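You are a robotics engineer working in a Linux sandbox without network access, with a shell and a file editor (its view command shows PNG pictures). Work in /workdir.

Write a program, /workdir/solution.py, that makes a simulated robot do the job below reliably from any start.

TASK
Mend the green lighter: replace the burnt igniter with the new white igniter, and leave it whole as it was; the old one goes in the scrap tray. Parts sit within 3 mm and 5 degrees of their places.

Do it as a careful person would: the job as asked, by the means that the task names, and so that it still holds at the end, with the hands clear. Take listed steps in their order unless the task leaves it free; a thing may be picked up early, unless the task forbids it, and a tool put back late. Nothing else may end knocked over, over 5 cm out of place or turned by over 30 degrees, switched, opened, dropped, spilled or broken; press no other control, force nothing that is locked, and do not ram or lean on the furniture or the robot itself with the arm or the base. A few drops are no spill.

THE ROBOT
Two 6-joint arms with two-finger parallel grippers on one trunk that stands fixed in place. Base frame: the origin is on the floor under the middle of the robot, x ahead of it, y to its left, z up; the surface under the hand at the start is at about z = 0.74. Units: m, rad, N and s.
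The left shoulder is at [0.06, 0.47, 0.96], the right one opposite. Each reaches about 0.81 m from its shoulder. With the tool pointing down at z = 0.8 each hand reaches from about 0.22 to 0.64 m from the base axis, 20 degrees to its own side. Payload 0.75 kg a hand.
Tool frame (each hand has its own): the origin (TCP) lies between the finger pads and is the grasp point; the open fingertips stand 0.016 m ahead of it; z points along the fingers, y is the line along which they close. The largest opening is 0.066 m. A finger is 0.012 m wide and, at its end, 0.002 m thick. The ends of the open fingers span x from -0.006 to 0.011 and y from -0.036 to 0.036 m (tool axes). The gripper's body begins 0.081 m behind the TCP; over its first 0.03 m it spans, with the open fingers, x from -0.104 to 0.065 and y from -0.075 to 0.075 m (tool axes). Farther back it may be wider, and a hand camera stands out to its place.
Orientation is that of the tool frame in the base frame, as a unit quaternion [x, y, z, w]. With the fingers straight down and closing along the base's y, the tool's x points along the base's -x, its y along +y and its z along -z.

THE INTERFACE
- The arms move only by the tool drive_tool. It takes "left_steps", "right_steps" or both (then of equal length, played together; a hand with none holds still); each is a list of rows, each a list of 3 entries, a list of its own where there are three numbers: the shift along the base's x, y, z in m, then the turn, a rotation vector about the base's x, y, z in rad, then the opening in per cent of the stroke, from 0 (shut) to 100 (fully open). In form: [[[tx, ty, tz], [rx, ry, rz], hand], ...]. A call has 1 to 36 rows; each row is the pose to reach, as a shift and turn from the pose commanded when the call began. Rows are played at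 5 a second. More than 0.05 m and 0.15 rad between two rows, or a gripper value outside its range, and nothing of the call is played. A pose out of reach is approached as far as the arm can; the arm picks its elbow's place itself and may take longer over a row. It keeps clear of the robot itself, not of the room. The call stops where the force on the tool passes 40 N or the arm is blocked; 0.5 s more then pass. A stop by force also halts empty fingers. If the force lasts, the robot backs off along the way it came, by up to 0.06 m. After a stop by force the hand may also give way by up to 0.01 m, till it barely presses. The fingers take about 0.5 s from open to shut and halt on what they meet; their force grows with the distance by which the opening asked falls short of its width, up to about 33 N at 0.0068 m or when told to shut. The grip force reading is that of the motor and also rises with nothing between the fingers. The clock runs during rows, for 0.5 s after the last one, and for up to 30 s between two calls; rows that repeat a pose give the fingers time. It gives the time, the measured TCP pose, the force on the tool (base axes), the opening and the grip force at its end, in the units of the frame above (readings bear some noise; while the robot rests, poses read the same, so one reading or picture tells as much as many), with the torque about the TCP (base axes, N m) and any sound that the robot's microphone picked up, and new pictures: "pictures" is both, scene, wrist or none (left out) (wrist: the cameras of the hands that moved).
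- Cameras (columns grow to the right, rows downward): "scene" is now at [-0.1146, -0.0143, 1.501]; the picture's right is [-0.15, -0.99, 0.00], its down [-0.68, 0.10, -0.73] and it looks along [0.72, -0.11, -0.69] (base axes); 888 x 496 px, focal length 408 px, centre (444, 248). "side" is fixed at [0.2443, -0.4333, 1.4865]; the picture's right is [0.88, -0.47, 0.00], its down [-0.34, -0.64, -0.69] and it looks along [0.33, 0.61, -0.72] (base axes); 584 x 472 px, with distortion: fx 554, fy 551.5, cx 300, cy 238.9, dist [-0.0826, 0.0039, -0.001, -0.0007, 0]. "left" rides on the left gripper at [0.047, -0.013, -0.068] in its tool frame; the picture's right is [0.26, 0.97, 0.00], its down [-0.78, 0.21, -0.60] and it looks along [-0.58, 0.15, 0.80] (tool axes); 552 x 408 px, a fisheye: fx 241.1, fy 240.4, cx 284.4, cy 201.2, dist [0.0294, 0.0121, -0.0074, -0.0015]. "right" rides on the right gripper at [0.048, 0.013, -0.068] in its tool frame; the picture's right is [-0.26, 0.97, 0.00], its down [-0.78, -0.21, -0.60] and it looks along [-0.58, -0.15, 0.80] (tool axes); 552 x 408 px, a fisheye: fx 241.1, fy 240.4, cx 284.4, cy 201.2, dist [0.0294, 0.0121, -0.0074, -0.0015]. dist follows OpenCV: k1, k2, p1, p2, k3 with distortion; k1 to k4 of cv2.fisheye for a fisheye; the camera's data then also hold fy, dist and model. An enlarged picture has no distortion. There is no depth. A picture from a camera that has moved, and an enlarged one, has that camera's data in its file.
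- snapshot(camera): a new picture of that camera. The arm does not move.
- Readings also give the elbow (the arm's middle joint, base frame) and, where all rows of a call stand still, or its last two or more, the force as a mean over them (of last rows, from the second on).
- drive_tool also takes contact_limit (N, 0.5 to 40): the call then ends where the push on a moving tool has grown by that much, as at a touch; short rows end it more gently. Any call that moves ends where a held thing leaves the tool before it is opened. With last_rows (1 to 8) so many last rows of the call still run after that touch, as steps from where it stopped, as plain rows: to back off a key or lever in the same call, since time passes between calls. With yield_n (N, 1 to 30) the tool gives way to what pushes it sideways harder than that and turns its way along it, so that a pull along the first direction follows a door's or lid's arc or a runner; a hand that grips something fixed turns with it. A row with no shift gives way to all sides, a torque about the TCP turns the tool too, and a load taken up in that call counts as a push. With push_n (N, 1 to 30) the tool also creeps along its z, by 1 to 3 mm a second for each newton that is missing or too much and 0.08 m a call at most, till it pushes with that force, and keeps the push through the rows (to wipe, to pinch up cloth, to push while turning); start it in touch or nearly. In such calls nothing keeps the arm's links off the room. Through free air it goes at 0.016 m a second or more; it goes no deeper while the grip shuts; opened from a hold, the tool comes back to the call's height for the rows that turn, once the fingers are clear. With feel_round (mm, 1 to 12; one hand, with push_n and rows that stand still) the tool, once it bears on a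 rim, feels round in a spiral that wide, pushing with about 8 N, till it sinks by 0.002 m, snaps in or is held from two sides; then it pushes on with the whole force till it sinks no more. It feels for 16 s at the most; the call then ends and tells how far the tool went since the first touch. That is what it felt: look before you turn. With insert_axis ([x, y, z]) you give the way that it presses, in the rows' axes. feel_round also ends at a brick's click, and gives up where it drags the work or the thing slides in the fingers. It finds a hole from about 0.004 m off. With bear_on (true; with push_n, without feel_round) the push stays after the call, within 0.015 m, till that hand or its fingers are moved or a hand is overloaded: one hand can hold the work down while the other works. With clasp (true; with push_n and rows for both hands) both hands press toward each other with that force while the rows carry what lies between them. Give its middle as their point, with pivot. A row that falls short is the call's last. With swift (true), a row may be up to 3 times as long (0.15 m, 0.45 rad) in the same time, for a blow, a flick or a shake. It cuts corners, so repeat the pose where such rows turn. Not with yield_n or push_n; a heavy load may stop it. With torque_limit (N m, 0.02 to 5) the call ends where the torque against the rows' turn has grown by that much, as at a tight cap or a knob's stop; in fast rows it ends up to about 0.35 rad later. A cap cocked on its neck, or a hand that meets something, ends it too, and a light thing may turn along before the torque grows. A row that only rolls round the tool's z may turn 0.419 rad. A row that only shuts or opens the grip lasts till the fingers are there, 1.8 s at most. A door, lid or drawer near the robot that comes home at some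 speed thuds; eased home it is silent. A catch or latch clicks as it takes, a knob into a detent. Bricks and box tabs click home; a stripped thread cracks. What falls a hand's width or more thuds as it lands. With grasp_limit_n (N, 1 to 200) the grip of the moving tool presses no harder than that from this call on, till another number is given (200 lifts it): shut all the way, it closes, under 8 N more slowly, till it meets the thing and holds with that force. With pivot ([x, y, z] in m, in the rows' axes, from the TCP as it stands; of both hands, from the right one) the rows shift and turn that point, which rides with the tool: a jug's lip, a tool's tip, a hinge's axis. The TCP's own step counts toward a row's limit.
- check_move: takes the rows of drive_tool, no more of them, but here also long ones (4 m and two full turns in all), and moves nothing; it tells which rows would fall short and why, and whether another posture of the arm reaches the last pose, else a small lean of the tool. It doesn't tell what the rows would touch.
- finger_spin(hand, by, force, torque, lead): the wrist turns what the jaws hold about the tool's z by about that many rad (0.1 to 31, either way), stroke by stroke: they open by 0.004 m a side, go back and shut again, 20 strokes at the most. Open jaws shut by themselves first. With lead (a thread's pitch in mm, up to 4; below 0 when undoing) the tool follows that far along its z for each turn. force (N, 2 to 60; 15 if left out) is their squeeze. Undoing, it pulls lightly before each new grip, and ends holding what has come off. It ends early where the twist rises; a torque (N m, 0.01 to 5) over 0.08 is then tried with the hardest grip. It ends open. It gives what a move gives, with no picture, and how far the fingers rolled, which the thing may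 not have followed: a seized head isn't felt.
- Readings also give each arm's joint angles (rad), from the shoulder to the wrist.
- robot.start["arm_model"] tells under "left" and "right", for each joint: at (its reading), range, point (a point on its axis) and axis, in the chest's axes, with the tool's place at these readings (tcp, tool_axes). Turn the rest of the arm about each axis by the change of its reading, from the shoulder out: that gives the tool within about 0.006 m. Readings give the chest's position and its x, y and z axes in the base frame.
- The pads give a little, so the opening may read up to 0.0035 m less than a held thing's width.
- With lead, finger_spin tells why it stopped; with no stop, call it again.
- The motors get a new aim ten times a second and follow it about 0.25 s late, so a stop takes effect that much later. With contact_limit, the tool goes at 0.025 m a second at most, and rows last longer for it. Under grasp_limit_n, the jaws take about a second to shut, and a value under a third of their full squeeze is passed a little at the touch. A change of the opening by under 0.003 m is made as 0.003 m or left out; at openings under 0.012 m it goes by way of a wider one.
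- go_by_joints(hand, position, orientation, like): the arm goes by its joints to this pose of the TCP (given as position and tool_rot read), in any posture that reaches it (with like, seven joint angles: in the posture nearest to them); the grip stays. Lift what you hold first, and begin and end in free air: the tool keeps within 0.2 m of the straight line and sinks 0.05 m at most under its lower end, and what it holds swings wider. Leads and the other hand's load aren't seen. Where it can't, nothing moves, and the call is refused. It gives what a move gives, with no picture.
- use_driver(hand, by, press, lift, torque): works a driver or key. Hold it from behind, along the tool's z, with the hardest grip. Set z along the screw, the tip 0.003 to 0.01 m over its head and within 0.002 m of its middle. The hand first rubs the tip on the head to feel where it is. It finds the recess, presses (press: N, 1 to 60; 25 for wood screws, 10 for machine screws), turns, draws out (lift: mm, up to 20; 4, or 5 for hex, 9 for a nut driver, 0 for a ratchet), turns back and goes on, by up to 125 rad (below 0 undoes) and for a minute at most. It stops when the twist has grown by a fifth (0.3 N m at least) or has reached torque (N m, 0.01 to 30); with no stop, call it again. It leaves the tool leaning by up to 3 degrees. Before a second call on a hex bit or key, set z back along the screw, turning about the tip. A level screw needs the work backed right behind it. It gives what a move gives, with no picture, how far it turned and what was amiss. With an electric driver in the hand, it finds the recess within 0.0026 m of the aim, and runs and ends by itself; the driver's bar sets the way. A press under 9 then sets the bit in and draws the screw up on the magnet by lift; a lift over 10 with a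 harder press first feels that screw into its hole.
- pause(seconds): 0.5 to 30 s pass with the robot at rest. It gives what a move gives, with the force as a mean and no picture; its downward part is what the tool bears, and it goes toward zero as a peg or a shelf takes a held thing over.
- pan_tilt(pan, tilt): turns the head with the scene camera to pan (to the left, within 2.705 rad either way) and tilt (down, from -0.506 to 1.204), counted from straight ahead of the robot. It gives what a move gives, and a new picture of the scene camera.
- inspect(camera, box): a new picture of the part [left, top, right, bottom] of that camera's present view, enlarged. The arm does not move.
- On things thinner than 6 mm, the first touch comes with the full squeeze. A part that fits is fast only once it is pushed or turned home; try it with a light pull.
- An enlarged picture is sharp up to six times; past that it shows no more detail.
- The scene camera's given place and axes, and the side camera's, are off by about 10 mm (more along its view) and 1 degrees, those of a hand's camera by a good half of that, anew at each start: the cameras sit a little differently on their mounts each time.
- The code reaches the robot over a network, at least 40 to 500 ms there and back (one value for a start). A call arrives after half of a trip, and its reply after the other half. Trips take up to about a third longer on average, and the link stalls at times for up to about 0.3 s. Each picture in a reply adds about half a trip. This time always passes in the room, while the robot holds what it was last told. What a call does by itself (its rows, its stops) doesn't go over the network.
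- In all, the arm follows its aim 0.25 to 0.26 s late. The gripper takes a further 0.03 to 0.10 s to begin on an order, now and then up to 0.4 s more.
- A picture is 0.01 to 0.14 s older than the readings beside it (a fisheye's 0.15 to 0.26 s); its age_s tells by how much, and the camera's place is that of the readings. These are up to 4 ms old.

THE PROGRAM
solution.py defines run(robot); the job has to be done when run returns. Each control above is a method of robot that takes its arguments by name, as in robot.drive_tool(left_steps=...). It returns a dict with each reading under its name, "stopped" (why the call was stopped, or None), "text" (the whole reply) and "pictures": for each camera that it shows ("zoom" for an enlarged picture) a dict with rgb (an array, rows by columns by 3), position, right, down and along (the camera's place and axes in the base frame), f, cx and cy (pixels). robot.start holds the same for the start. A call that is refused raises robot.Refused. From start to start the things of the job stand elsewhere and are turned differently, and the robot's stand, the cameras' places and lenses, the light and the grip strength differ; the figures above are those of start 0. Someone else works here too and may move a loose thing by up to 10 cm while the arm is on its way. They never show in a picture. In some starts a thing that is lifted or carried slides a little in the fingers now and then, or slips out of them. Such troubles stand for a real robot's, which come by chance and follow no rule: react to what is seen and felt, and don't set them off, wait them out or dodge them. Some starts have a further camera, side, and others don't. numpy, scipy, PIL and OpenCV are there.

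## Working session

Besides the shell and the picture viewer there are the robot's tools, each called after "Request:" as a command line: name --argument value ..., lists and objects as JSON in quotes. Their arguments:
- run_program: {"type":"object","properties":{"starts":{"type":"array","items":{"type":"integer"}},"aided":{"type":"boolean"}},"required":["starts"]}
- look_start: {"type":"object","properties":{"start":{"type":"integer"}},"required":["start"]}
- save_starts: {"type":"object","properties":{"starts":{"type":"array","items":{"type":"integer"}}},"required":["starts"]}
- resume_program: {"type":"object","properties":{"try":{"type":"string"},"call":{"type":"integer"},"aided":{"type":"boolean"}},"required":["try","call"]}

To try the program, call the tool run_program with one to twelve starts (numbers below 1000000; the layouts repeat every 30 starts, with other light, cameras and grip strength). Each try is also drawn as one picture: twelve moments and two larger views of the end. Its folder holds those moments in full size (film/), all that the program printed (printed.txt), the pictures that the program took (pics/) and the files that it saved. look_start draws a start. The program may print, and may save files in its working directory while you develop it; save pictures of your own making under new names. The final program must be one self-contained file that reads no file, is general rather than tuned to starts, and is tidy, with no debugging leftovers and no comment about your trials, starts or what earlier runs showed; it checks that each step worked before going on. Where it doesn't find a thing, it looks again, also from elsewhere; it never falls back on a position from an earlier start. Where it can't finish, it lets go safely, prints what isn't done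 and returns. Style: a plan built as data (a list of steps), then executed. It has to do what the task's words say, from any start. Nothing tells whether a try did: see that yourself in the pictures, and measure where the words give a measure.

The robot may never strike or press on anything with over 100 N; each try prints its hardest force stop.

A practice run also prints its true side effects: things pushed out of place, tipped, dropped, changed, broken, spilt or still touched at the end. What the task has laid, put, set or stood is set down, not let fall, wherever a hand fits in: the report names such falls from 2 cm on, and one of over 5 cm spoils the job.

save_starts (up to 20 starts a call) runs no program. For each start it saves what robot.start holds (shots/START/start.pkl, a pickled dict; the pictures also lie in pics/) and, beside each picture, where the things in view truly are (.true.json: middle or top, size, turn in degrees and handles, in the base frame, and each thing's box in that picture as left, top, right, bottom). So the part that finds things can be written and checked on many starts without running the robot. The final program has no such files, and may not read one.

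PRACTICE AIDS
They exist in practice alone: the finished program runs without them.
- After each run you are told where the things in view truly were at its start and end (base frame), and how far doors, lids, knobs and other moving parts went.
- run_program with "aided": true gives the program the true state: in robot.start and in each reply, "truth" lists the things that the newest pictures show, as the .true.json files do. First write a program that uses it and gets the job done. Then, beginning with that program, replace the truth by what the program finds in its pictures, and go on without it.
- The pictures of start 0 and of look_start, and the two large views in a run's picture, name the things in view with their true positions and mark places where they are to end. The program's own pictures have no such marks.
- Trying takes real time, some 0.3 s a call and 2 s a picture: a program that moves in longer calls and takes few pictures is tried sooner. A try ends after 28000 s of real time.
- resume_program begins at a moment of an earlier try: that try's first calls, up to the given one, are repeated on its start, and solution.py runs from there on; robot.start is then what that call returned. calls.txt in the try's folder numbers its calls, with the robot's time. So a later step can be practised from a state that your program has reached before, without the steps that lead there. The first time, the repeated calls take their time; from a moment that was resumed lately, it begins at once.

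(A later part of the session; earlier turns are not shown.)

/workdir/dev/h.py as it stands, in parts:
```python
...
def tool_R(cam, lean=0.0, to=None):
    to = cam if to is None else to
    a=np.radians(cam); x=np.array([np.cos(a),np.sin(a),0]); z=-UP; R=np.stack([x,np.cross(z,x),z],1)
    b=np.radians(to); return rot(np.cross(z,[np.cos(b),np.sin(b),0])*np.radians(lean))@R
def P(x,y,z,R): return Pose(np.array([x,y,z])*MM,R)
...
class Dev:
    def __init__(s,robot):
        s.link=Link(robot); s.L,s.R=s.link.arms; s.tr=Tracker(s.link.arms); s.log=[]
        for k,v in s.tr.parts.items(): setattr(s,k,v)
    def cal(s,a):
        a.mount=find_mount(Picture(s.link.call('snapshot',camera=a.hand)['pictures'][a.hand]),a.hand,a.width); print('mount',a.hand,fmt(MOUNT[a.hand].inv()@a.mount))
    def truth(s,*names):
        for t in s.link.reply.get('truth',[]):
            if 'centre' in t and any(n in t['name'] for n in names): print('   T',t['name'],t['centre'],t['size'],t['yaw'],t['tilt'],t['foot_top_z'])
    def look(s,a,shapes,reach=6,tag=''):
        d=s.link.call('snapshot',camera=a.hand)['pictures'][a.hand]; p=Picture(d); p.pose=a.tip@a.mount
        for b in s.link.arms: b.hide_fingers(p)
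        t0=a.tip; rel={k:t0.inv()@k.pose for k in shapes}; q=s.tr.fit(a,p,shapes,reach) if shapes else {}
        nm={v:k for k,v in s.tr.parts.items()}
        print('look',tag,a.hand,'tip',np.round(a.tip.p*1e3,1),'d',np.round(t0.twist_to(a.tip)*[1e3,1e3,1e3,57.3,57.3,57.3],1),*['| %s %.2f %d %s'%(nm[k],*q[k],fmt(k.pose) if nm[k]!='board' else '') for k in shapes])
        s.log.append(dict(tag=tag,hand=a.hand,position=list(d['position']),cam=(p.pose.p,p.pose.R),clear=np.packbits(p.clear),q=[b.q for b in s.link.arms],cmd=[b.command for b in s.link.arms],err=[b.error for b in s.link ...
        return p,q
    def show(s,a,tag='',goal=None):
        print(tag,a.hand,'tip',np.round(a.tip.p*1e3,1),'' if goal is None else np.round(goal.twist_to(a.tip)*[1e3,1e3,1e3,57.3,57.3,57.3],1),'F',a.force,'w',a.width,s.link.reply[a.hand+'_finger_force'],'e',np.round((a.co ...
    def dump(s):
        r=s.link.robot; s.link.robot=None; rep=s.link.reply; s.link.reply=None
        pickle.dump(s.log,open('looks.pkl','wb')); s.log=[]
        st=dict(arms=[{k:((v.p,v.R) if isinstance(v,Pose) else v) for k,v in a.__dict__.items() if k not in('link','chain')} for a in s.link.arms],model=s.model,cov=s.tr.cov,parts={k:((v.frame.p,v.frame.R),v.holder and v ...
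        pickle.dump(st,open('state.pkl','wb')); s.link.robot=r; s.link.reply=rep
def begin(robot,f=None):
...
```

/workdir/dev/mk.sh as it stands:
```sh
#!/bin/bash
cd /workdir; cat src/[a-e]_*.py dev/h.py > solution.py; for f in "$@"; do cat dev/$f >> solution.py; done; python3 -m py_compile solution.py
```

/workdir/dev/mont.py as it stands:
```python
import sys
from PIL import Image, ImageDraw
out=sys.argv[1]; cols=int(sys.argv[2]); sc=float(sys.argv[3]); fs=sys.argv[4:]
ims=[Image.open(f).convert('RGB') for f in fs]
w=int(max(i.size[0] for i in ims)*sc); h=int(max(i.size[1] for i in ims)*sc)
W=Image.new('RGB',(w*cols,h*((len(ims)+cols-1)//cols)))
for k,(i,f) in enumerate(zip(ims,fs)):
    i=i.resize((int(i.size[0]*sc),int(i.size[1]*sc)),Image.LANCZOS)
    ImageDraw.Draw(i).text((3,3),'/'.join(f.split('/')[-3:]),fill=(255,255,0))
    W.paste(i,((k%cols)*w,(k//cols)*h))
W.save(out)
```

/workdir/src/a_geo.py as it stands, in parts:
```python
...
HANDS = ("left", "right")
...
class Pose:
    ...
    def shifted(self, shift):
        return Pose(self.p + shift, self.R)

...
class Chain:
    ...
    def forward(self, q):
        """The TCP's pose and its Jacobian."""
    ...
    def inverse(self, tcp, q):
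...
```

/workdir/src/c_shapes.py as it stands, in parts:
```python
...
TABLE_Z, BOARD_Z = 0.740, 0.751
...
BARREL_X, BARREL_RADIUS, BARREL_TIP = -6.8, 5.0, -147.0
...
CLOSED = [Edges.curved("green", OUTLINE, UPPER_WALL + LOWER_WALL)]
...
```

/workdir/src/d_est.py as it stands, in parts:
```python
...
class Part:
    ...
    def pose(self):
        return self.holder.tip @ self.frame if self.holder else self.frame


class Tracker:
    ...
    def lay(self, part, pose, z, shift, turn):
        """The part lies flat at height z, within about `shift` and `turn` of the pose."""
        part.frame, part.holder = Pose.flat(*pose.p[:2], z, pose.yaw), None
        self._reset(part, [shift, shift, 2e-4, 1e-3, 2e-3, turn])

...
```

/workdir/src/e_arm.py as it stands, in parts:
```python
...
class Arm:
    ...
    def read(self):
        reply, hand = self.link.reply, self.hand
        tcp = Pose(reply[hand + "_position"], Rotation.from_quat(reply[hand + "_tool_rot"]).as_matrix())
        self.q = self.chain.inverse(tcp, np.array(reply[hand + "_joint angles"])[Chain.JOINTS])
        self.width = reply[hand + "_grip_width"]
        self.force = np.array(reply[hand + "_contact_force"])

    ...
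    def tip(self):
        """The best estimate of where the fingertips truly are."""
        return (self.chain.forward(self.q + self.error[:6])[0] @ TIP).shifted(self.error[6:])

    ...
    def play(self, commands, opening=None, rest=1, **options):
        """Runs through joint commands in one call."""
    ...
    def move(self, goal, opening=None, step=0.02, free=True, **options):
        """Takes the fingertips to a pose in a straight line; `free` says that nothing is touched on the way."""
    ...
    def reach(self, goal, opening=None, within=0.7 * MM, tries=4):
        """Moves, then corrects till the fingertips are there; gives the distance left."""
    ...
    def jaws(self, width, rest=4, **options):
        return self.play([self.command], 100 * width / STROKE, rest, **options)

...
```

Request:
resume_program --try "015_start0" --call 57 --aided true

```text
start 0: the program ran to its end; ended at 108 s after 34 calls; force stops 2, the hardest at 45 N; side effects: gl shell was pushed out of place; picture: runs/016_start0/film.png
truly, at the start (base frame, m): white igniter middle [0.485, 0.285, 0.757], turned -90.0 degrees; red trigger middle [0.574, 0.172, 0.764], turned -90.0 degrees; green case cover middle [0.572, 0.202, 0.771], turned -90.0 degrees; nose collar middle [0.565, 0.116, 0.764], turned 88.0 degrees; scrap tray top [0.485, -0.135, 0.755], turned -90.0 degrees; scrap tray middle [0.485, -0.135, 0.762], turned -90.0 degrees; green lighter middle [0.572, 0.146, 0.76], turned -90.0 degrees; gas lighter board middle [0.555, 0.12, 0.745], turned -90.0 degrees
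truly, at the end (base frame, m): white igniter middle [0.485, 0.285, 0.757], turned -90.0 degrees; red trigger middle [0.363, -0.02, 0.753], turned -91.0 degrees; green case cover middle [0.36, 0.011, 0.76], turned -91.0 degrees; nose collar middle [0.349, -0.105, 0.752], turned -1.0 degrees; scrap tray top [0.485, -0.135, 0.755], turned -90.0 degrees; green lighter middle [0.36, -0.045, 0.749], turned -91.0 degrees; scrap tray middle [0.485, -0.135, 0.762], turned -90.0 degrees; gas lighter board middle [0.555, 0.12, 0.745], turned -90.0 degrees
touch left tip [301.3  39.2 742.4]  F [-6.2 11.1 11.4] w 0.0 24.9 e [ -3.  25.  -8.  87. -22. -93.]  []
[0, 0.04, 0, 0, 0, 0] left tip [303.3  39.2 742.3]  F [ 1.2 -1.8 -0.1] w 0.0 0.1 e [ -1.  64.  -6.  87. -18. -93.]  []
[0, 0.08, 0, 0, 0, 0] left tip [303.2  39.2 742.1]  F [ 0.1  3.9 18.7] w 0.0 0.2 e [  1. 103.  -7.  69. -18. -77.]  []
[0, 0.12, 0, 0, 0, 0] left tip [303.3  39.2 742.2]  F [ 2.1 -2.1  0.9] w 0.0 0.2 e [  1. 143.  -9.  67. -16. -75.] stopped (left hand): the force on the tool passed its limit at 45 N (the readings are from after the stop); the commanded pose is now the measured one []
[0, 0.12, 0.03, 0, 0, 0] left tip [301.1  43.1 742.1]  F [ 6.  -9.5  2.2] w 0.0002 1.1 e [  0. 152.   4.  70. -10. -83.]  []
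[0, 0.12, 0.06, 0, 0, 0] left tip [295.9  49.9 742.2]  F [  6.9 -11.7   4.7] w 0.0004 1.4 e [ -0. 168.   3.  56.  -4. -72.]  []
[0.015, 0.12, 0.06, 0, 0, 0] left tip [294.9  50.4 742.1]  F [ 9.1 -6.9  4.9] w 0.0008 2.7 e [ 12. 170.  -0.  66.  -1. -82.]  []
[-0.015, 0.12, 0.06, 0, 0, 0] left tip [295.5  51.4 742.2]  F [  2.1 -11.8   5.6] w 0.0 0.1 e [-12. 171.  -3.  43.  -6. -61.]  []
[0, 0.12, 0.06, 0, 0.05, 0] left tip [287.9  56.7 742.2]  F [ 5.4 -3.   6.3] w 0.0006 1.9 e [  8. 175.  -2.  59.  -9. -74.]  []
[0, 0.12, 0.06, 0, -0.05, 0] left tip [295.3  54.7 742. ]  F [-7.  10.5 18.5] w 0.0013 4.0 e [ -3. 179. -19.  74. -33. -81.]  []
[0, 0.12, 0.06, 0.05, 0, 0] left tip [293.9  54.7 742.2]  F [0.7 5.3 7.5] w 0.0004 1.1 e [   3.  177.  -13.  102.   -6. -112.]  []
[0, 0.12, 0.06, -0.05, 0, 0] left tip [293.2  55.9 742.1]  F [ 0.1 -3.9  5.2] w 0.0 0.1 e [  0. 178.  -9.  42. -15. -62.]  []
[0, 0.12, 0.06, 0, 0, 0] left tip [293.3  55.7 742.1]  F [0.4 1.3 9.1] w 0.0002 0.2 e [  2. 177. -10.  79. -16. -89.]  []
look  left tip [293.2  55.6 742.6] d [-0.1 -0.1  0.5 -0.  -0.1  0. ] | lighter 1.00 80 [359.3 -44.  740. ] [ 0.  -0.  -0.9] | board 0.00 0
```

```bash
cd /workdir; cat runs/016_start0/calls.txt | tail -36 | head -20; python3 - <<'EOF'
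s=open('dev/h.py').read()
s=s.replace("        for k,v in s.tr.parts.items(): setattr(s,k,v)\n","""        for k,v in s.tr.parts.items(): setattr(s,k,v)
        call=s.link.call; s.calls=open('replies.txt','w')
        def logged(c,**k):
            r=call(c,**k); hs=[h for h in HANDS if h+'_steps' in k] or list(HANDS)
            s.calls.write('%.1f %s %s stop=%s %s\\n'%(r.get('time_s',0),c,{a:(b if 'steps' not in a else (len(b),b[-1])) for a,b in k.items()},r['stopped'],[l for l in r['text'].splitlines() if not l.startswith(('left','right','chest','head','time','truth'))][:4]))
            if c!='snapshot':
                for h in hs: s.calls.write('      %s p %s F %s M %s w %s %s\\n'%(h,r[h+'_position'],r[h+'_contact_force'],r[h+'_moment'],r[h+'_grip_width'],r[h+'_finger_force']))
            s.calls.flush(); return r
        s.link.call=logged
""")
open('dev/h.py','w').write(s)
EOF
cat > dev/f2.py <<'EOF'
def run(robot):
    d=begin(robot,'015_start0'); L,R,tr=d.L,d.R,d.tr
    R.move(R.tip.shifted([0,-0.1,0.1]))
    RL=tool_R(-86,24); g=P(300,40,742,RL)
    L.move(L.tip.shifted([-0.06,0.02,0])); L.jaws(0.01); L.reach(g.shifted([0,0,0.01])); L.move(g.shifted([0,0,-0.001]),free=False); d.show(L)
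    c0=L.command.copy()
    for k in range(1,9):
        L.play([c0+np.array([0,.01,0,0,0,0])*k],rest=2); d.show(L,str(k))
        if d.link.reply['stopped']: break
        if k%3==0: d.link.call('pause',seconds=2.0); d.show(L,' pause')
EOF
dev/mk.sh f2.py
```

```text
56 60.7 s snapshot
57 60.9 s snapshot
58 63.4 s drive_tool
59 65.0 s drive_tool
60 67.0 s drive_tool
61 68.4 s drive_tool
62 69.5 s drive_tool
63 70.5 s drive_tool
64 71.7 s drive_tool
65 72.7 s drive_tool
66 74.3 s pause
67 75.5 s drive_tool
68 77.1 s pause
69 78.3 s drive_tool
70 79.9 s pause
71 81.2 s drive_tool
72 82.3 s pause
73 83.5 s drive_tool
74 85.1 s pause
75 86.4 s drive_tool
```

Request:
resume_program --try "015_start0" --call 57 --aided true

```text
start 0: the program ran to its end; ended at 81 s after 14 calls; force stops 1, the hardest at 41 N; side effects: gl shell was pushed out of place; picture: runs/017_start0/film.png
truly, at the start (base frame, m): white igniter middle [0.485, 0.285, 0.757], turned -90.0 degrees; red trigger middle [0.574, 0.172, 0.764], turned -90.0 degrees; green case cover middle [0.572, 0.202, 0.771], turned -90.0 degrees; nose collar middle [0.565, 0.116, 0.764], turned 88.0 degrees; scrap tray top [0.485, -0.135, 0.755], turned -90.0 degrees; scrap tray middle [0.485, -0.135, 0.762], turned -90.0 degrees; green lighter middle [0.572, 0.146, 0.76], turned -90.0 degrees; gas lighter board middle [0.555, 0.12, 0.745], turned -90.0 degrees
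truly, at the end (base frame, m): white igniter middle [0.485, 0.285, 0.757], turned -90.0 degrees; red trigger middle [0.363, -0.02, 0.753], turned -91.0 degrees; green case cover middle [0.36, 0.011, 0.76], turned -91.0 degrees; nose collar middle [0.349, -0.105, 0.752], turned -1.0 degrees; scrap tray top [0.485, -0.135, 0.755], turned -90.0 degrees; green lighter middle [0.36, -0.045, 0.749], turned -91.0 degrees; scrap tray middle [0.485, -0.135, 0.762], turned -90.0 degrees; gas lighter board middle [0.555, 0.12, 0.745], turned -90.0 degrees
 left tip [299.5  40.6 742.1]  F [0.  1.6 9.3] w 0.0101 0.0 e [ -5.  18.   6.  89. -24. -89.]  []
1 left tip [299.7  40.6 742. ]  F [-2.1  6.4 17.6] w 0.0099 0.0 e [ -6.  29.   2.  82. -16. -88.]  []
2 left tip [299.7  40.6 742. ]  F [-3.9  7.8 20.5] w 0.0099 0.0 e [ -6.  39.   1.  81. -13. -87.]  []
3 left tip [299.8  40.4 742. ]  F [-4.5 11.  27.1] w 0.0099 0.0 e [ -5.  49.   1.  74. -14. -79.]  []
 pause left tip [299.8  40.4 742.1]  F [-5.3 10.6 26.3] w 0.0099 0.0 e [ -4.  49.   1.  69. -14. -75.]  []
4 left tip [299.8  40.4 742. ]  F [-6.4 14.  30.2] w 0.0099 0.0 e [ -6.  59.   3.  83. -16. -89.]  []
5 left tip [299.9  40.5 742.1]  F [-0.6  0.7  3.7] w 0.0097 0.1 e [ -5.  69.   2.  78. -17. -85.] stopped in row 3 (left hand): the force on the tool passed its limit at 41 N (the readings are from after the stop); the commanded pose is now the measured one []
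```

```bash
cd /workdir; cat > dev/f3.py <<'EOF'
def run(robot):
    d=begin(robot,'015_start0'); L,R,tr=d.L,d.R,d.tr
    RL=tool_R(-86,24); RR=tool_R(90,24); S={d.lighter:CLOSED}
    gl=lambda z:d.lighter.pose@P(-3.2,82,z,RL); gr=lambda z:d.lighter.pose@P(1.9,18,z,RR)
    L.move(gl(70).shifted([0,0.03,0])); R.jaws(0.066); R.reach(gr(45)); d.look(R,S,8); R.reach(gr(15)); d.look(R,S); R.reach(gr(4.5)); d.look(R,S); d.show(R,'at',gr(4.5))
    R.jaws(0); d.show(R,'grip'); R.play([R.command+[0,0.03,0,0,0,0]]); d.show(R,'press')
    tr.lay(d.lighter,d.lighter.pose,TABLE_Z,0.002,0.01); d.look(R,S)
    L.reach(gl(40)); d.look(L,S); L.reach(gl(17)); d.look(L,S); d.show(L,'at',gl(17)); L.jaws(0); d.show(L,'grip')
    c0=L.chain.forward(L.command)[0]; z0=L.tip.p[2]
    for k in range(1,14):
        L.play([L.chain.inverse(c0.shifted([0,0,0.016+0.004*k]),L.command)]); d.show(L,'pull %d'%k); d.show(R,'      ')
        if L.tip.p[2]>z0+0.012 or d.link.reply['stopped']: break
    d.look(L,{}); d.look(R,{}); d.truth('green','igniter','trigger')
    d.dump()
EOF
dev/mk.sh f3.py
```

```text
(no output)
```

Request:
resume_program --try "015_start0" --call 57 --aided true

```text
start 0: the program ran to its end; ended at 100 s after 41 calls; force stops 0; side effects: gl shell was pushed out of place; gl shell is still touched; gl cover is still touched; picture: runs/018_start0/film.png
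truly, at the start (base frame, m): white igniter middle [0.485, 0.285, 0.757], turned -90.0 degrees; red trigger middle [0.574, 0.172, 0.764], turned -90.0 degrees; green case cover middle [0.572, 0.202, 0.771], turned -90.0 degrees; nose collar middle [0.565, 0.116, 0.764], turned 88.0 degrees; scrap tray top [0.485, -0.135, 0.755], turned -90.0 degrees; scrap tray middle [0.485, -0.135, 0.762], turned -90.0 degrees; green lighter middle [0.572, 0.146, 0.76], turned -90.0 degrees; gas lighter board middle [0.555, 0.12, 0.745], turned -90.0 degrees
truly, at the end (base frame, m): white igniter middle [0.485, 0.285, 0.757], turned -90.0 degrees; red trigger middle [0.358, -0.009, 0.761], turned -91.0 degrees; green case cover middle [0.356, 0.021, 0.77], turned -91.0 degrees; nose collar middle [0.35, -0.103, 0.752], turned -2.0 degrees; scrap tray top [0.485, -0.135, 0.755], turned -90.0 degrees; green lighter middle [0.355, -0.034, 0.755], turned -91.0 degrees; scrap tray middle [0.485, -0.135, 0.762], turned -90.0 degrees; gas lighter board middle [0.555, 0.12, 0.745], turned -90.0 degrees
.00 138 [361.3 -43.5 740.2] [ 0.   0.  -0.6]
at left tip [358.6  37.9 757.1] [-0.4 -0.6 -0.1 -0.3 -0.1 -0.1] F [0.1 0.4 2.2] w 0.0655 0.1 e [ -6.  12.  -3.  47.  -6. -50.]  []
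grip left tip [358.   38.4 756.6]  F [-1.9  1.8  2.5] w 0.0451 32.5 e [ -7.  12.  -5.  52.  -5. -57.]  []
pull 1 left tip [354.1  42.4 757. ]  F [ 3.4 -6.9 -7.5] w 0.0451 33.3 e [ -9. -27.  -4.  46.   2. -45.]  []
       right tip [359.3 -20.7 746.9]  F [-3.8  1.6  0.8] w 0.0496 32.8 e [-18.  13. -19.  60.  -2. -75.]  []
pull 2 left tip [353.   43.5 757.8]  F [  3.1  -5.6 -10.2] w 0.0451 33.3 e [ -9. -33.  -3.  50.  -0. -48.]  []
       right tip [358.  -19.5 747.4]  F [-4.8  1.4  1.4] w 0.0496 32.6 e [-21.  14. -19.  58.  -2. -77.]  []
pull 3 left tip [352.4  44.4 758.3]  F [  4.6  -7.8 -11.7] w 0.0451 32.8 e [ -9. -40.  -3.  47.  -1. -43.]  []
       right tip [357.1 -18.4 747.5]  F [-4.2  1.9  2. ] w 0.0496 32.5 e [-23.  14. -20.  53.  -0. -71.]  []
pull 4 left tip [352.   45.3 760.2]  F [  4.3  -6.8 -12.5] w 0.0451 32.4 e [-10. -43.  -4.  53.   0. -47.]  []
       right tip [356.7 -17.9 748. ]  F [-4.6  2.2  2.4] w 0.0496 32.8 e [-24.  14. -19.  55.  -1. -75.]  []
pull 5 left tip [351.7  45.5 762.9]  F [  5.   -7.2 -14.8] w 0.0451 33.3 e [-10. -46.  -3.  53.  -2. -49.]  []
       right tip [356.9 -16.9 748.5]  F [-4.9  3.4  3.6] w 0.0493 32.4 e [-24.  14. -16.  50.  -1. -68.]  []
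pull 6 left tip [351.3  46.6 764.7]  F [  4.3  -6.6 -15.4] w 0.0451 32.6 e [ -9. -49.  -6.  54.  -1. -48.]  []
       right tip [356.3 -16.1 749.4]  F [-5.   3.9  4.7] w 0.0493 32.5 e [-26.  15. -15.  54.  -4. -71.]  []
pull 7 left tip [351.7  47.1 766.5]  F [  6.7  -7.8 -16.5] w 0.0451 33.4 e [ -7. -54.  -4.  49.  -3. -42.]  []
       right tip [356.3 -15.3 750.9]  F [-5.8  3.2  6.3] w 0.0493 32.1 e [-27.  17. -13.  55.  -5. -73.]  []
pull 8 left tip [351.6  48.1 768.9]  F [  4.1  -6.  -17.7] w 0.0451 32.4 e [ -7. -55.  -7.  54.   0. -46.]  []
       right tip [356.3 -14.5 752.5]  F [-5.8  4.5  5.8] w 0.0493 32.3 e [-27.  20. -14.  50.  -4. -66.]  []
look  left tip [351.6  48.1 768.9] d [0. 0. 0. 0. 0. 0.]
look  right tip [356.3 -14.5 752.5] d [0. 0. 0. 0. 0. 0.]
   T white igniter [0.485, 0.285, 0.757] [0.041, 0.012, 0.012] -90.0 0 [0.751, 0.763]
   T red trigger [0.358, -0.009, 0.761] [0.047, 0.031, 0.015] -91.0 5 [0.751, 0.771]
   T green case cover [0.356, 0.021, 0.77] [0.182, 0.054, 0.013] -91.0 5 [0.755, 0.785]
   T green lighter [0.355, -0.034, 0.755] [0.294, 0.054, 0.018] -91.0 5 [0.732, 0.778]
```

```bash
cd /workdir; head -12 runs/018_start0/printed.txt | cut -c1-220; grep -A1 -n "right_steps" runs/018_start0/replies.txt | tail -12 | cut -c1-200; python3 dev/mont.py /tmp/m2.png 3 1.0 $(ls runs/018_start0/pics/*t.png | tail -6)
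```

```text
look  right tip [361.  -23.8 785.5] d [-0.5  2.3  0.7  0.3 -0.2  0.1] | lighter 0.99 134 [359.1 -44.2 740. ] [-0. -0. -1.]
look  right tip [361.9 -26.5 755.5] d [ 0.  -0.   0.1  0.  -0.   0. ] | lighter 0.98 112 [359.1 -44.2 740. ] [-0. -0. -1.]
look  right tip [362.9 -24.5 746.2] d [-0.   0.1 -0.   0.  -0.  -0. ] | lighter 0.98 101 [359.1 -44.2 740. ] [-0. -0. -1.]
at right tip [362.9 -24.5 746.2] [ 1.6  1.7  1.7  0.4 -0.3  0.1] F [ 3.   3.2 -5.3] w 0.0659 0.1 e [-10. -16. -24.  67.  -0. -67.]  []
grip right tip [363.3 -23.5 747.6]  F [2.  2.9 0. ] w 0.0496 32.5 e [ -9. -14. -23.  61.  -2. -66.]  []
press right tip [364.2 -23.3 747.4]  F [-2.1 -2.5  0.4] w 0.0496 33.2 e [ -9.  15. -23.  62.   3. -66.]  []
look  right tip [363.5 -23.7 746.9] d [-0.7 -0.4 -0.5 -0.1  0.1 -0. ] | lighter 0.99 91 [361.3 -43.4 740.1] [ 0.   0.  -0.5]
look  left tip [356.7  39.4 778.3] d [-0.8  0.4 -0.4  0.   0.1  0. ] | lighter 1.00 146 [361.3 -43.5 740.2] [ 0.   0.  -0.6]
look  left tip [358.6  37.9 757.1] d [-0.5  0.  -0.  -0.   0.   0. ] | lighter 1.00 138 [361.3 -43.5 740.2] [ 0.   0.  -0.6]
at left tip [358.6  37.9 757.1] [-0.4 -0.6 -0.1 -0.3 -0.1 -0.1] F [0.1 0.4 2.2] w 0.0655 0.1 e [ -6.  12.  -3.  47.  -6. -50.]  []
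grip left tip [358.   38.4 756.6]  F [-1.9  1.8  2.5] w 0.0451 32.5 e [ -7.  12.  -5.  52.  -5. -57.]  []
pull 1 left tip [354.1  42.4 757. ]  F [ 3.4 -6.9 -7.5] w 0.0451 33.3 e [ -9. -27.  -4.  46.   2. -45.]  []
24-      right p [0.3598, -0.031, 0.7609] F [-0.8, -1.7, 3.6] M [-0.06, 0.23, 0.05] w 0.0659 0.2
25:75.8 drive_tool {'right_steps': (2, [[-0.0026, 0.0009, -0.0009], [-0.0069, 0.0052, 0.0018], 100.0])} stop=None []
26-      right p [0.3589, -0.0327, 0.7585] F [-5.9, -7.7, 3.3] M [0.17, -0.22, -0.1] w 0.0659 0.1
27:76.8 drive_tool {'right_steps': (2, [[0.0028, 0.0003, 0.0014], [0.0062, -0.002, -0.0022], 100.0])} stop=None []
28-      right p [0.3591, -0.0324, 0.7586] F [-6.1, -7.6, 4.8] M [-0.08, 0.02, 0.04] w 0.0659 0.0
29:77.8 drive_tool {'right_steps': (2, [[0.0071, 0.0081, 0.0262], [0.0423, -0.034, 0.0], 100.0])} stop=None []
30-      right p [0.3615, -0.0293, 0.7619] F [3.0, 3.2, -5.3] M [-0.16, 0.15, 0.11] w 0.0659 0.1
--
32:79.8 drive_tool {'right_steps': (5, [[0.0, 0.0, 0.0], [0.0, 0.0, 0.0], 0.0])} stop=None []
33-      right p [0.3619, -0.0284, 0.7633] F [2.0, 2.9, 0.0] M [-0.12, 0.07, 0.13] w 0.0496 32.5
34:80.8 drive_tool {'right_steps': (2, [[-0.0036, -0.0043, -0.0163], [-0.023, 0.0192, 0.0], 0.0])} stop=None []
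35-      right p [0.3627, -0.0282, 0.7631] F [-2.1, -2.5, 0.4] M [0.09, -0.18, -0.12] w 0.0496 33.2
```

View /tmp/m2.png

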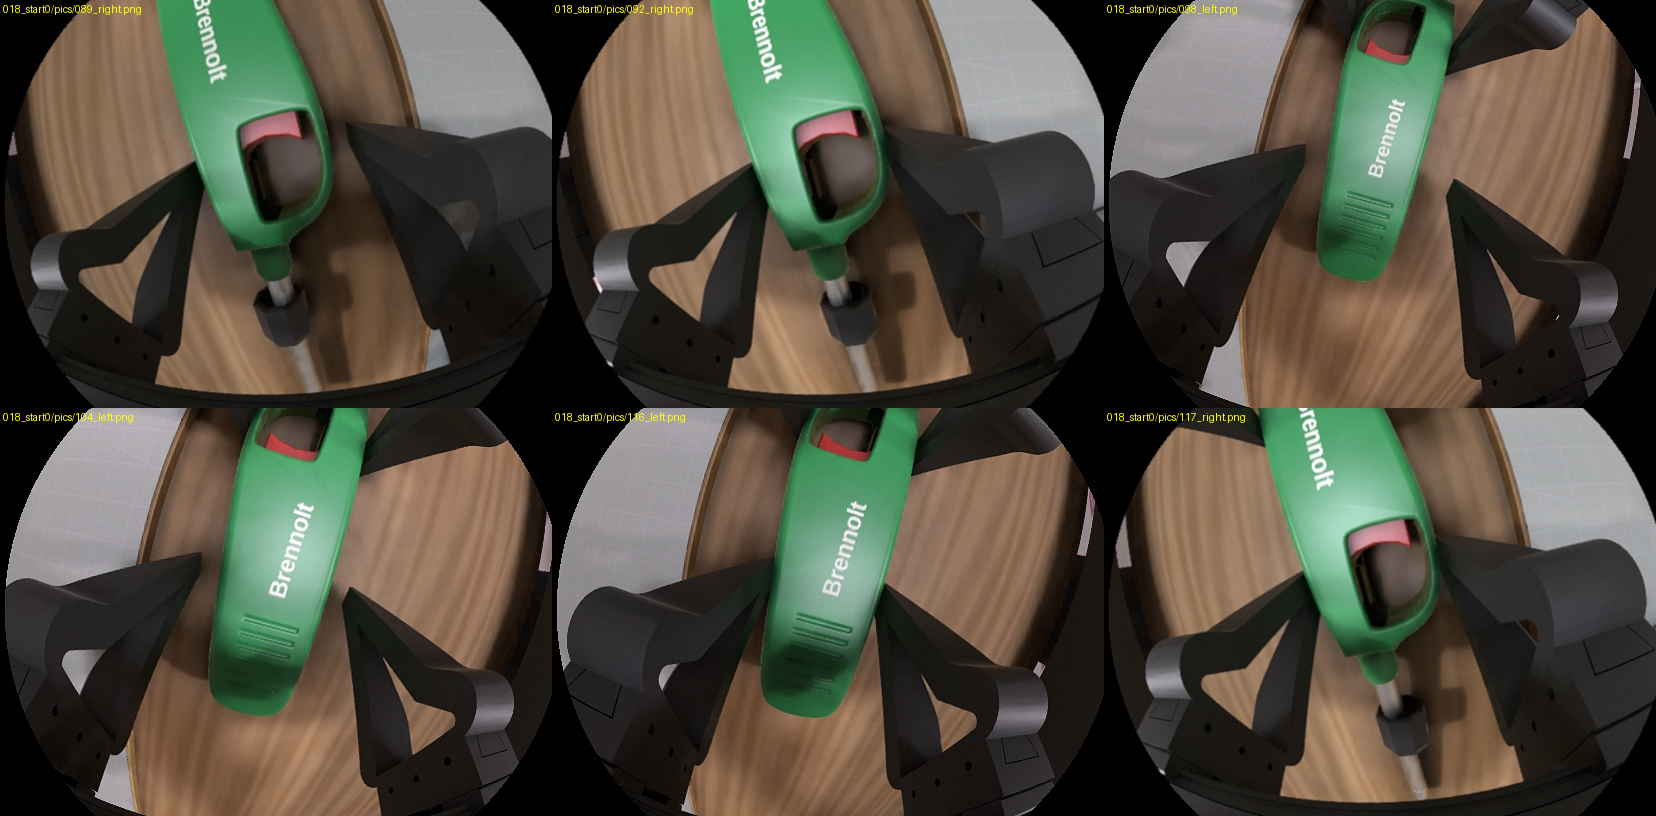

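```bash
cd /workdir; cat > dev/f3.py <<'EOF'
def run(robot):
    d=begin(robot,'015_start0'); L,R,tr=d.L,d.R,d.tr
    RL=tool_R(-86,24); RR=tool_R(90,24); S={d.lighter:CLOSED}; SH=np.array([0,1.,0,0,0,0])
    gl=lambda z:d.lighter.pose@P(-3.2,82,z,RL); gr=lambda z:d.lighter.pose@P(1.9,18,z,RR)
    L.move(gl(70).shifted([0,0.03,0])); R.jaws(0.066); R.move(gr(55)); R.move(gr(40)); d.look(R,S,8)
    for z in (25,15,9,6,4.5): R.move(gr(z)); d.show(R,'at',gr(z))
    R.jaws(0); d.show(R,'grip'); R.play([R.command+0.04*SH]); d.show(R,'press')
    tr.lay(d.lighter,d.lighter.pose,TABLE_Z,0.002,0.01); d.look(R,S)
    L.move(gl(50)); L.move(gl(40)); d.look(L,S)
    for z in (28,21,18.5,17): L.move(gl(z)); d.show(L,'at',gl(z))
    L.jaws(0); d.show(L,'grip')
    c0=L.command; z0=L.tip.p[2]
    for k in range(1,12):
        L.play([c0-SH*(0.04+0.008*k)]); d.show(L,'pull %d'%k); print('       R',np.round(R.tip.p*1e3,1),R.force)
        if L.tip.p[2]>z0+0.012 or d.link.reply['stopped']: break
    d.look(L,{}); d.look(R,{}); d.truth('green','burnt','trigger')
    d.dump()
EOF
dev/mk.sh f3.py
```

```text
(no output)
```

Request:
resume_program --try "015_start0" --call 57 --aided true

```text
start 0: the program ran to its end; ended at 95 s after 34 calls; force stops 0; side effects: gl shell was pushed out of place; gl shell is still touched; gl cover is still touched; gl collar does not stay where it was left; picture: runs/019_start0/film.png
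truly, at the start (base frame, m): white igniter middle [0.485, 0.285, 0.757], turned -90.0 degrees; red trigger middle [0.574, 0.172, 0.764], turned -90.0 degrees; green case cover middle [0.572, 0.202, 0.771], turned -90.0 degrees; nose collar middle [0.565, 0.116, 0.764], turned 88.0 degrees; scrap tray top [0.485, -0.135, 0.755], turned -90.0 degrees; scrap tray middle [0.485, -0.135, 0.762], turned -90.0 degrees; green lighter middle [0.572, 0.146, 0.76], turned -90.0 degrees; gas lighter board middle [0.555, 0.12, 0.745], turned -90.0 degrees
truly, at the end (base frame, m): white igniter middle [0.485, 0.285, 0.757], turned -90.0 degrees; red trigger middle [0.365, -0.016, 0.755], turned -91.0 degrees; green case cover middle [0.362, 0.014, 0.762], turned -91.0 degrees; nose collar middle [0.357, -0.105, 0.752], turned -1.0 degrees; scrap tray top [0.485, -0.135, 0.755], turned -90.0 degrees; green lighter middle [0.361, -0.041, 0.75], turned -91.0 degrees; scrap tray middle [0.485, -0.135, 0.762], turned -90.0 degrees; gas lighter board middle [0.555, 0.12, 0.745], turned -90.0 degrees; gas lighter leaflet middle [0.807, 0.122, 0.873], turned -88.0 degrees
 -19. -64.]  []
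at left tip [358.2  38.1 758.5] [ 0.7 -0.6  0.1 -0.1 -0.1  0.2] F [-1.5  1.6  3.4] w 0.0655 0.0 e [ -8.   9.  -1.  54. -13. -63.]  []
at left tip [359.1  38.  758.3] [ 1.5 -0.7  1.4 -0.2 -0.3 -0.1] F [ 1.2 -2.4  4. ] w 0.0655 0.0 e [-11.  10.   1.  54. -10. -59.]  []
grip left tip [359.   38.2 758. ]  F [ 0.9 -0.4  7.1] w 0.0451 33.1 e [-10.   9.   0.  48. -11. -50.]  []
pull 1 left tip [358.9  38.4 758.1]  F [ 7.5 -9.6 -7.7] w 0.0451 33.4 e [-12. -37.  -1.  57.  -8. -61.]  []
       R [363.2 -24.2 746.1] [-3.5 -6.6 20.6]
pull 2 left tip [358.3  39.  758.2]  F [  2.   -5.1 -12.3] w 0.0451 33.0 e [-13. -44.  -3.  62. -10. -65.]  []
       R [362.6 -23.4 746.2] [-0.9 -4.1 18.6]
pull 3 left tip [358.6  39.2 758.5]  F [  5.2  -7.9 -14.9] w 0.0451 33.0 e [-11. -51.  -3.  57. -11. -58.]  []
       R [362.7 -23.2 746.1] [-3.5 -4.9 19.5]
pull 4 left tip [358.7  39.7 758.9]  F [  6.   -8.9 -16.3] w 0.0451 33.2 e [-11. -58.  -2.  63. -14. -63.]  []
       R [362.7 -23.  746.2] [-3.1 -3.4 18.6]
pull 5 left tip [358.7  39.8 759.1]  F [  7.2  -9.7 -17.5] w 0.0451 33.4 e [-11. -65.  -3.  65. -14. -66.]  []
       R [362.7 -22.9 746.4] [-2.6 -5.  18.8]
pull 6 left tip [358.8  39.9 759.4]  F [  9.4  -9.4 -19.3] w 0.0451 33.3 e [-10. -72.  -4.  62. -13. -60.]  []
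       R [362.8 -22.8 746.5] [-2.6 -4.7 20.7]
pull 7 left tip [358.9  40.  759.7]  F [ 11.6 -13.2 -20.4] w 0.0451 33.0 e [ -9. -79.  -6.  56. -11. -54.]  []
       R [362.8 -22.7 746.6] [-2.5 -3.7 19.9]
pull 8 left tip [358.8  40.1 759.8]  F [ 12.4 -15.  -21.4] w 0.0451 33.5 e [ -9. -86.  -7.  56. -11. -54.]  []
       R [362.8 -22.5 746.6] [-3.  -4.1 19.3]
pull 9 left tip [358.7  40.2 760.1]  F [  7.7 -10.7 -23.3] w 0.0451 33.0 e [-11. -93.  -8.  65. -10. -63.]  []
       R [362.8 -22.3 746.7] [-1.7 -3.1 18.7]
pull 10 left tip [358.8  40.3 760.4]  F [ 11.9 -14.4 -24.9] w 0.0451 32.9 e [ -11. -100.   -7.   66.  -11.  -63.]  []
       R [362.8 -22.  746.6] [-0.9 -4.5 19.9]
pull 11 left tip [358.8  40.7 760.8]  F [  9.7 -11.6 -25.7] w 0.0451 33.1 e [ -10. -107.   -7.   67.  -14.  -65.]  []
       R [362.7 -21.9 746.7] [-2. -4. 19.]
look  left tip [358.8  40.7 760.8] d [0. 0. 0. 0. 0. 0.]
look  right tip [362.7 -21.9 746.7] d [0. 0. 0. 0. 0. 0.]
   T red trigger [0.365, -0.016, 0.755] [0.047, 0.031, 0.015] -91.0 2 [0.746, 0.763]
   T green case cover [0.362, 0.015, 0.761] [0.182, 0.054, 0.013] -91.0 2 [0.752, 0.771]
   T green lighter [0.361, -0.041, 0.75] [0.294, 0.054, 0.018] -91.0 2 [0.736, 0.763]
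```

```bash
cd /workdir; tail -1 runs/019_start0/calls.txt; cat > dev/f4.py <<'EOF'
def run(robot):
    d=begin(robot,'019_start0'); L,R,tr=d.L,d.R,d.tr
    SH=np.array([0,1.,0,0,0,0]); EL=np.array([0,0,1.,0,0,0]); z0=L.tip.p[2]
    def tau(a): return (a.chain.forward(a.q)[1][:3].T@a.force).round(1)
    R.play([R.command+0.02*SH]); d.show(R,'press')
    for k in range(1,12):
        L.play([L.command-SH*0.007-EL*0.005],rest=3); d.show(L,'pull %d'%k); print('       tau',tau(L),'R',np.round(R.tip.p*1e3,1),R.force)
        if L.tip.p[2]>z0+0.012 or d.link.reply['stopped']: break
    d.look(L,{}); d.look(R,{}); d.truth('green','burnt','trigger')
    d.dump()
EOF
dev/mk.sh f4.py
```

```text
91 95.1 s snapshot
```

Request:
resume_program --try "019_start0" --call 91 --aided true

```text
start 0: the program ran to its end; ended at 99 s after 5 calls; force stops 0; side effects: gl shell was pushed out of place; gl shell is still touched; gl cover is still touched; picture: runs/020_start0/film.png
truly, at the start (base frame, m): white igniter middle [0.485, 0.285, 0.757], turned -90.0 degrees; red trigger middle [0.574, 0.172, 0.764], turned -90.0 degrees; green case cover middle [0.572, 0.202, 0.771], turned -90.0 degrees; nose collar middle [0.565, 0.116, 0.764], turned 88.0 degrees; scrap tray top [0.485, -0.135, 0.755], turned -90.0 degrees; scrap tray middle [0.485, -0.135, 0.762], turned -90.0 degrees; green lighter middle [0.572, 0.146, 0.76], turned -90.0 degrees; gas lighter board middle [0.555, 0.12, 0.745], turned -90.0 degrees
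truly, at the end (base frame, m): white igniter middle [0.485, 0.285, 0.757], turned -90.0 degrees; red trigger middle [0.365, -0.016, 0.755], turned -91.0 degrees; green case cover middle [0.363, 0.014, 0.763], turned -91.0 degrees; nose collar middle [0.356, -0.105, 0.752], turned -2.0 degrees; scrap tray top [0.485, -0.135, 0.755], turned -90.0 degrees; green lighter middle [0.362, -0.041, 0.75], turned -91.0 degrees; scrap tray middle [0.485, -0.135, 0.762], turned -90.0 degrees; gas lighter board middle [0.555, 0.12, 0.745], turned -90.0 degrees; gas lighter leaflet middle [0.807, 0.122, 0.873], turned -88.0 degrees
press right tip [362.9 -21.8 746.8]  F [-3.9 -4.7 26.7] w 0.0493 32.2 e [ -8.  82. -10.  58.   4. -71.]  []
pull 1 left tip [359.   40.8 761.8]  F [  5.8  -7.9 -28.7] w 0.0451 33.0 e [  -9. -113.  -10.   71.  -20.  -69.]  []
       tau [-0.1 13.   4.4 -0.6 -0.5 -0. ] R [362.9 -21.7 746.9] [-2.  -4.4 26.4]
pull 2 left tip [358.9  40.5 762.2]  F [-0.3  0.5  0.3] w 0.0451 33.1 e [ -10. -120.  -14.   72.  -20.  -70.] stopped in row 4 (left hand): the arm was blocked; the commanded pose is now the measured one []
       tau [-0.  -0.   0.1 -0.   0.1 -0. ] R [363.3 -22.2 747.2] [-3.4 -4.8  2. ]
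look  left tip [358.9  40.5 762.2] d [0. 0. 0. 0. 0. 0.]
look  right tip [363.3 -22.2 747.2] d [0. 0. 0. 0. 0. 0.]
   T red trigger [0.365, -0.016, 0.755] [0.047, 0.031, 0.015] -91.0 3 [0.747, 0.764]
   T green case cover [0.363, 0.015, 0.763] [0.182, 0.054, 0.013] -91.0 3 [0.752, 0.773]
   T green lighter [0.362, -0.041, 0.75] [0.294, 0.054, 0.018] -91.0 3 [0.734, 0.766]
```

```bash
cd /workdir; grep -n "drive_tool" runs/019_start0/calls.txt | tail -14 | head -4; cat > dev/f4.py <<'EOF'
def run(robot):
    d=begin(robot,'019_start0'); L,R,tr=d.L,d.R,d.tr
    z0=L.tip.p[2]; still=[[[0,0,0],[0,0,0],0]]
    def t(h,n,**k):
        try:
            r=d.link.call('drive_tool',**{h+'_steps':still*n},**k); print([l for l in r['text'].splitlines() if not l.startswith(('left','right','chest','head','time','truth'))][:3])
        except robot.Refused as e: print('refused',e)
        d.show(L,str(k)); d.show(R)
    t('right',12,push_n=28,bear_on=True,insert_axis=[0,0,-1])
    for n in (15,20,25,30):
        t('left',12,push_n=n,insert_axis=[0,0,1])
        if L.tip.p[2]>z0+0.012 or d.link.reply['stopped']: break
    d.look(L,{}); d.look(R,{}); d.truth('green','burnt','trigger')
    d.dump()
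EOF
dev/mk.sh f4.py
```

```text
76:76 80.8 s drive_tool
77:77 81.8 s drive_tool
78:78 83.6 s drive_tool
79:79 84.7 s drive_tool
```

Request:
resume_program --try "019_start0" --call 78 --aided true

```text
start 0: the program ran to its end; ended at 90 s after 4 calls; force stops 1, the hardest at 40 N; side effects: gl shell was pushed out of place; gl shell is still touched; gl cover is still touched; picture: runs/021_start0/film.png
truly, at the start (base frame, m): white igniter middle [0.485, 0.285, 0.757], turned -90.0 degrees; red trigger middle [0.574, 0.172, 0.764], turned -90.0 degrees; green case cover middle [0.572, 0.202, 0.771], turned -90.0 degrees; nose collar middle [0.565, 0.116, 0.764], turned 88.0 degrees; scrap tray top [0.485, -0.135, 0.755], turned -90.0 degrees; scrap tray middle [0.485, -0.135, 0.762], turned -90.0 degrees; green lighter middle [0.572, 0.146, 0.76], turned -90.0 degrees; gas lighter board middle [0.555, 0.12, 0.745], turned -90.0 degrees
truly, at the end (base frame, m): white igniter middle [0.485, 0.285, 0.757], turned -90.0 degrees; red trigger middle [0.361, -0.007, 0.764], turned -91.0 degrees; green case cover middle [0.358, 0.023, 0.773], turned -91.0 degrees; nose collar middle [0.351, -0.104, 0.752], turned -5.0 degrees; scrap tray top [0.485, -0.135, 0.755], turned -90.0 degrees; green lighter middle [0.358, -0.032, 0.757], turned -91.0 degrees; scrap tray middle [0.485, -0.135, 0.762], turned -90.0 degrees; gas lighter board middle [0.555, 0.12, 0.745], turned -90.0 degrees; gas lighter leaflet middle [0.807, 0.122, 0.873], turned -88.0 degrees
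['stops so far: 1, the hardest at 40 N', 'stopped in row 11 (right hand): the force on the tool passed its limit at 40 N (the readings are from after the stop); the commanded pose is now the measured one']
{'push_n': 28, 'bear_on': True, 'insert_axis': [0, 0, -1]} left tip [360.1  39.2 758. ]  F [-1.4  2.   4.5] w 0.0451 33.1 e [  -6. -119.   -1.   41.  -10.  -39.] stopped in row 11 (right hand): the force on the tool passed its limit at 40 N (the readings are from after the stop); the commanded pose is now the measured one []
 right tip [364.4 -23.4 745. ]  F [-3.  -6.   3.1] w 0.0493 32.6 e [ -2.  60. -16.  40.  13. -38.] stopped in row 11 (right hand): the force on the tool passed its limit at 40 N (the readings are from after the stop); the commanded pose is now the measured one []
['stops so far: 1, the hardest at 40 N']
{'push_n': 15, 'insert_axis': [0, 0, 1]} left tip [354.7  48.8 774.4]  F [  4.2  -4.5 -19. ] w 0.0451 33.2 e [  -4.  -74.    1.  131. -100. -133.]  []
 right tip [359.2 -12.9 754.4]  F [-7.   1.4  8.9] w 0.0493 32.5 e [-19.  72.  -6.  27.   7. -44.]  []
look  left tip [354.7  48.8 774.4] d [0. 0. 0. 0. 0. 0.]
look  right tip [359.2 -12.9 754.4] d [0. 0. 0. 0. 0. 0.]
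   T red trigger [0.361, -0.007, 0.764] [0.047, 0.031, 0.015] -91.0 6 [0.754, 0.774]
   T green case cover [0.358, 0.023, 0.773] [0.182, 0.054, 0.013] -91.0 6 [0.757, 0.789]
   T green lighter [0.358, -0.032, 0.757] [0.294, 0.054, 0.018] -91.0 6 [0.732, 0.781]
```

```bash
cd /workdir; sed -i "s/t('right',12,push_n=28/t('right',15,push_n=22/; s/for n in (15,20,25,30)/for n in (12,16,20,23,26)/" dev/f4.py; sed -i "s/,s.link.reply\['stopped'\] or ''/,(s.link.reply['stopped'] or '')[:70]/" dev/h.py; dev/mk.sh f4.py
```

```text
(no output)
```

Request:
resume_program --try "019_start0" --call 78 --aided true

```text
start 0: the program ran to its end; ended at 98 s after 7 calls; force stops 1, the hardest at 40 N; side effects: gl shell was pushed out of place; gl shell is still touched; gl cover is still touched; picture: runs/022_start0/film.png
truly, at the start (base frame, m): white igniter middle [0.485, 0.285, 0.757], turned -90.0 degrees; red trigger middle [0.574, 0.172, 0.764], turned -90.0 degrees; green case cover middle [0.572, 0.202, 0.771], turned -90.0 degrees; nose collar middle [0.565, 0.116, 0.764], turned 88.0 degrees; scrap tray top [0.485, -0.135, 0.755], turned -90.0 degrees; scrap tray middle [0.485, -0.135, 0.762], turned -90.0 degrees; green lighter middle [0.572, 0.146, 0.76], turned -90.0 degrees; gas lighter board middle [0.555, 0.12, 0.745], turned -90.0 degrees
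truly, at the end (base frame, m): white igniter middle [0.485, 0.285, 0.757], turned -90.0 degrees; red trigger middle [0.356, -0.001, 0.756], turned -89.0 degrees; green case cover middle [0.353, 0.029, 0.764], turned -89.0 degrees; nose collar middle [0.349, -0.099, 0.752], turned 0.0 degrees; scrap tray top [0.485, -0.135, 0.755], turned -90.0 degrees; green lighter middle [0.354, -0.026, 0.75], turned -89.0 degrees; scrap tray middle [0.485, -0.135, 0.762], turned -90.0 degrees; gas lighter board middle [0.555, 0.12, 0.745], turned -90.0 degrees
[]
{'push_n': 22, 'bear_on': True, 'insert_axis': [0, 0, -1]} left tip [359.2  38.5 757.7]  F [-0.7  1.7  7.5] w 0.0451 33.0 e [  -9. -119.    1.   47.  -11.  -48.]  []
 right tip [363.4 -24.  745.8]  F [-5.3 -8.9 26.8] w 0.0493 32.5 e [ -4.  63. -15.  52.   4. -61.]  []
[]
{'push_n': 12, 'insert_axis': [0, 0, 1]} left tip [352.7  49.7 761.8]  F [  6.6 -10.5 -21.1] w 0.0451 33.3 e [  -8.  -99.    0.  128.  -82. -135.]  []
 right tip [357.2 -12.8 746.2]  F [-8.8 -4.9 26.4] w 0.0493 32.7 e [-24.  55.  -6.  23.  20. -39.]  []
[]
{'push_n': 16, 'insert_axis': [0, 0, 1]} left tip [349.6  53.3 764.5]  F [  9.5 -12.9 -28.9] w 0.0451 33.2 e [  -8.  -93.    7.  151. -122. -168.]  []
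 right tip [355.4  -9.5 746.8]  F [-9.5 -1.6 26.7] w 0.0493 32.7 e [-30.  54.  -3.  20.  23. -26.]  []
[]
{'push_n': 20, 'insert_axis': [0, 0, 1]} left tip [348.2  55.6 766.2]  F [ 12.4 -15.  -34. ] w 0.0449 31.8 e [  -8.  -91.   16.  171. -151. -198.]  []
 right tip [354.2  -7.3 747.1]  F [-8.9  0.6 28.8] w 0.0493 32.1 e [-34.  53.  -1.  13.  27. -20.]  []
['stops so far: 1, the hardest at 40 N', 'stopped in row 3 (left hand): the force on the tool passed its limit at 40 N (the readings are from after the stop); the commanded pose is now the measured one']
{'push_n': 23, 'insert_axis': [0, 0, 1]} left tip [348.1  55.8 766.6]  F [0.4 0.3 0.9] w 0.0449 31.4 e [  -8.  -90.   16.  173. -154. -205.] stopped in row 3 (left hand): the force on the tool passed its limit a []
 right tip [354.7  -6.9 748.1]  F [ 0.7  0.3 -0.2] w 0.0493 32.7 e [-33.  55.  -3.   4.  28.  -6.] stopped in row 3 (left hand): the force on the tool passed its limit a []
look  left tip [348.1  55.8 766.6] d [0. 0. 0. 0. 0. 0.]
look  right tip [354.7  -6.9 748.1] d [0. 0. 0. 0. 0. 0.]
   T red trigger [0.356, -0.001, 0.756] [0.047, 0.031, 0.015] -89.0 3 [0.747, 0.765]
   T green case cover [0.353, 0.029, 0.764] [0.182, 0.054, 0.013] -89.0 3 [0.752, 0.776]
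   T green lighter [0.354, -0.026, 0.75] [0.294, 0.054, 0.018] -89.0 3 [0.732, 0.768]
```

```bash
cd /workdir; cat > dev/f5.py <<'EOF'
def descend(a,g,zs):
    for z in zs: a.move(g(z))
def run(robot):
    d=begin(robot,'015_start0'); L,R,tr=d.L,d.R,d.tr
    RL=tool_R(-90,24); RR=tool_R(90,24); S={d.lighter:CLOSED}; SH=np.array([0,1.,0,0,0,0])
    gl=lambda z:d.lighter.pose@P(1.8,22,z,RL); c=lambda y:(lambda z:d.lighter.pose@P(BARREL_X-1,y,z,RR))
    descend(R,c(-60),(40,22,12,8)); R.jaws(0); R.move(c(-90)(9),free=False); R.move(c(-125)(9),free=False); R.jaws(0.04); R.move(c(-125)(45)); 
    R.move(c(-46)(55),opening=45); R.move(c(-46)(40)); tr.lay(d.lighter,d.lighter.pose,TABLE_Z,0.003,0.02); d.look(R,S,8); d.truth('collar','lighter')
    c=lambda y:(lambda z:d.lighter.pose@P(BARREL_X,y,z,RR))
    descend(R,c(-44),(22,12,8,6)); R.jaws(0); d.show(R,'grip'); R.play([R.command+0.05*SH]); d.show(R,'press')
    L.move(gl(50)); L.move(gl(40)); tr.lay(d.lighter,d.lighter.pose,TABLE_Z,0.003,0.02); d.look(L,S); d.truth('lighter')
    descend(L,gl,(28,21,18.5,17)); L.jaws(0); d.show(L,'grip')
    c0=L.command; z0=L.tip.p[2]
    for k in range(1,10):
        L.play([c0-SH*(0.04+0.009*k)]); d.show(L,'pull %d'%k); print('       R',np.round(R.tip.p*1e3,1),R.force)
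        if L.tip.p[2]>z0+0.02 or d.link.reply['stopped']: break
    d.look(L,{}); d.look(R,{}); d.truth('green','burnt','trigger')
    d.dump()
EOF
dev/mk.sh f5.py
```

```text
(no output)
```

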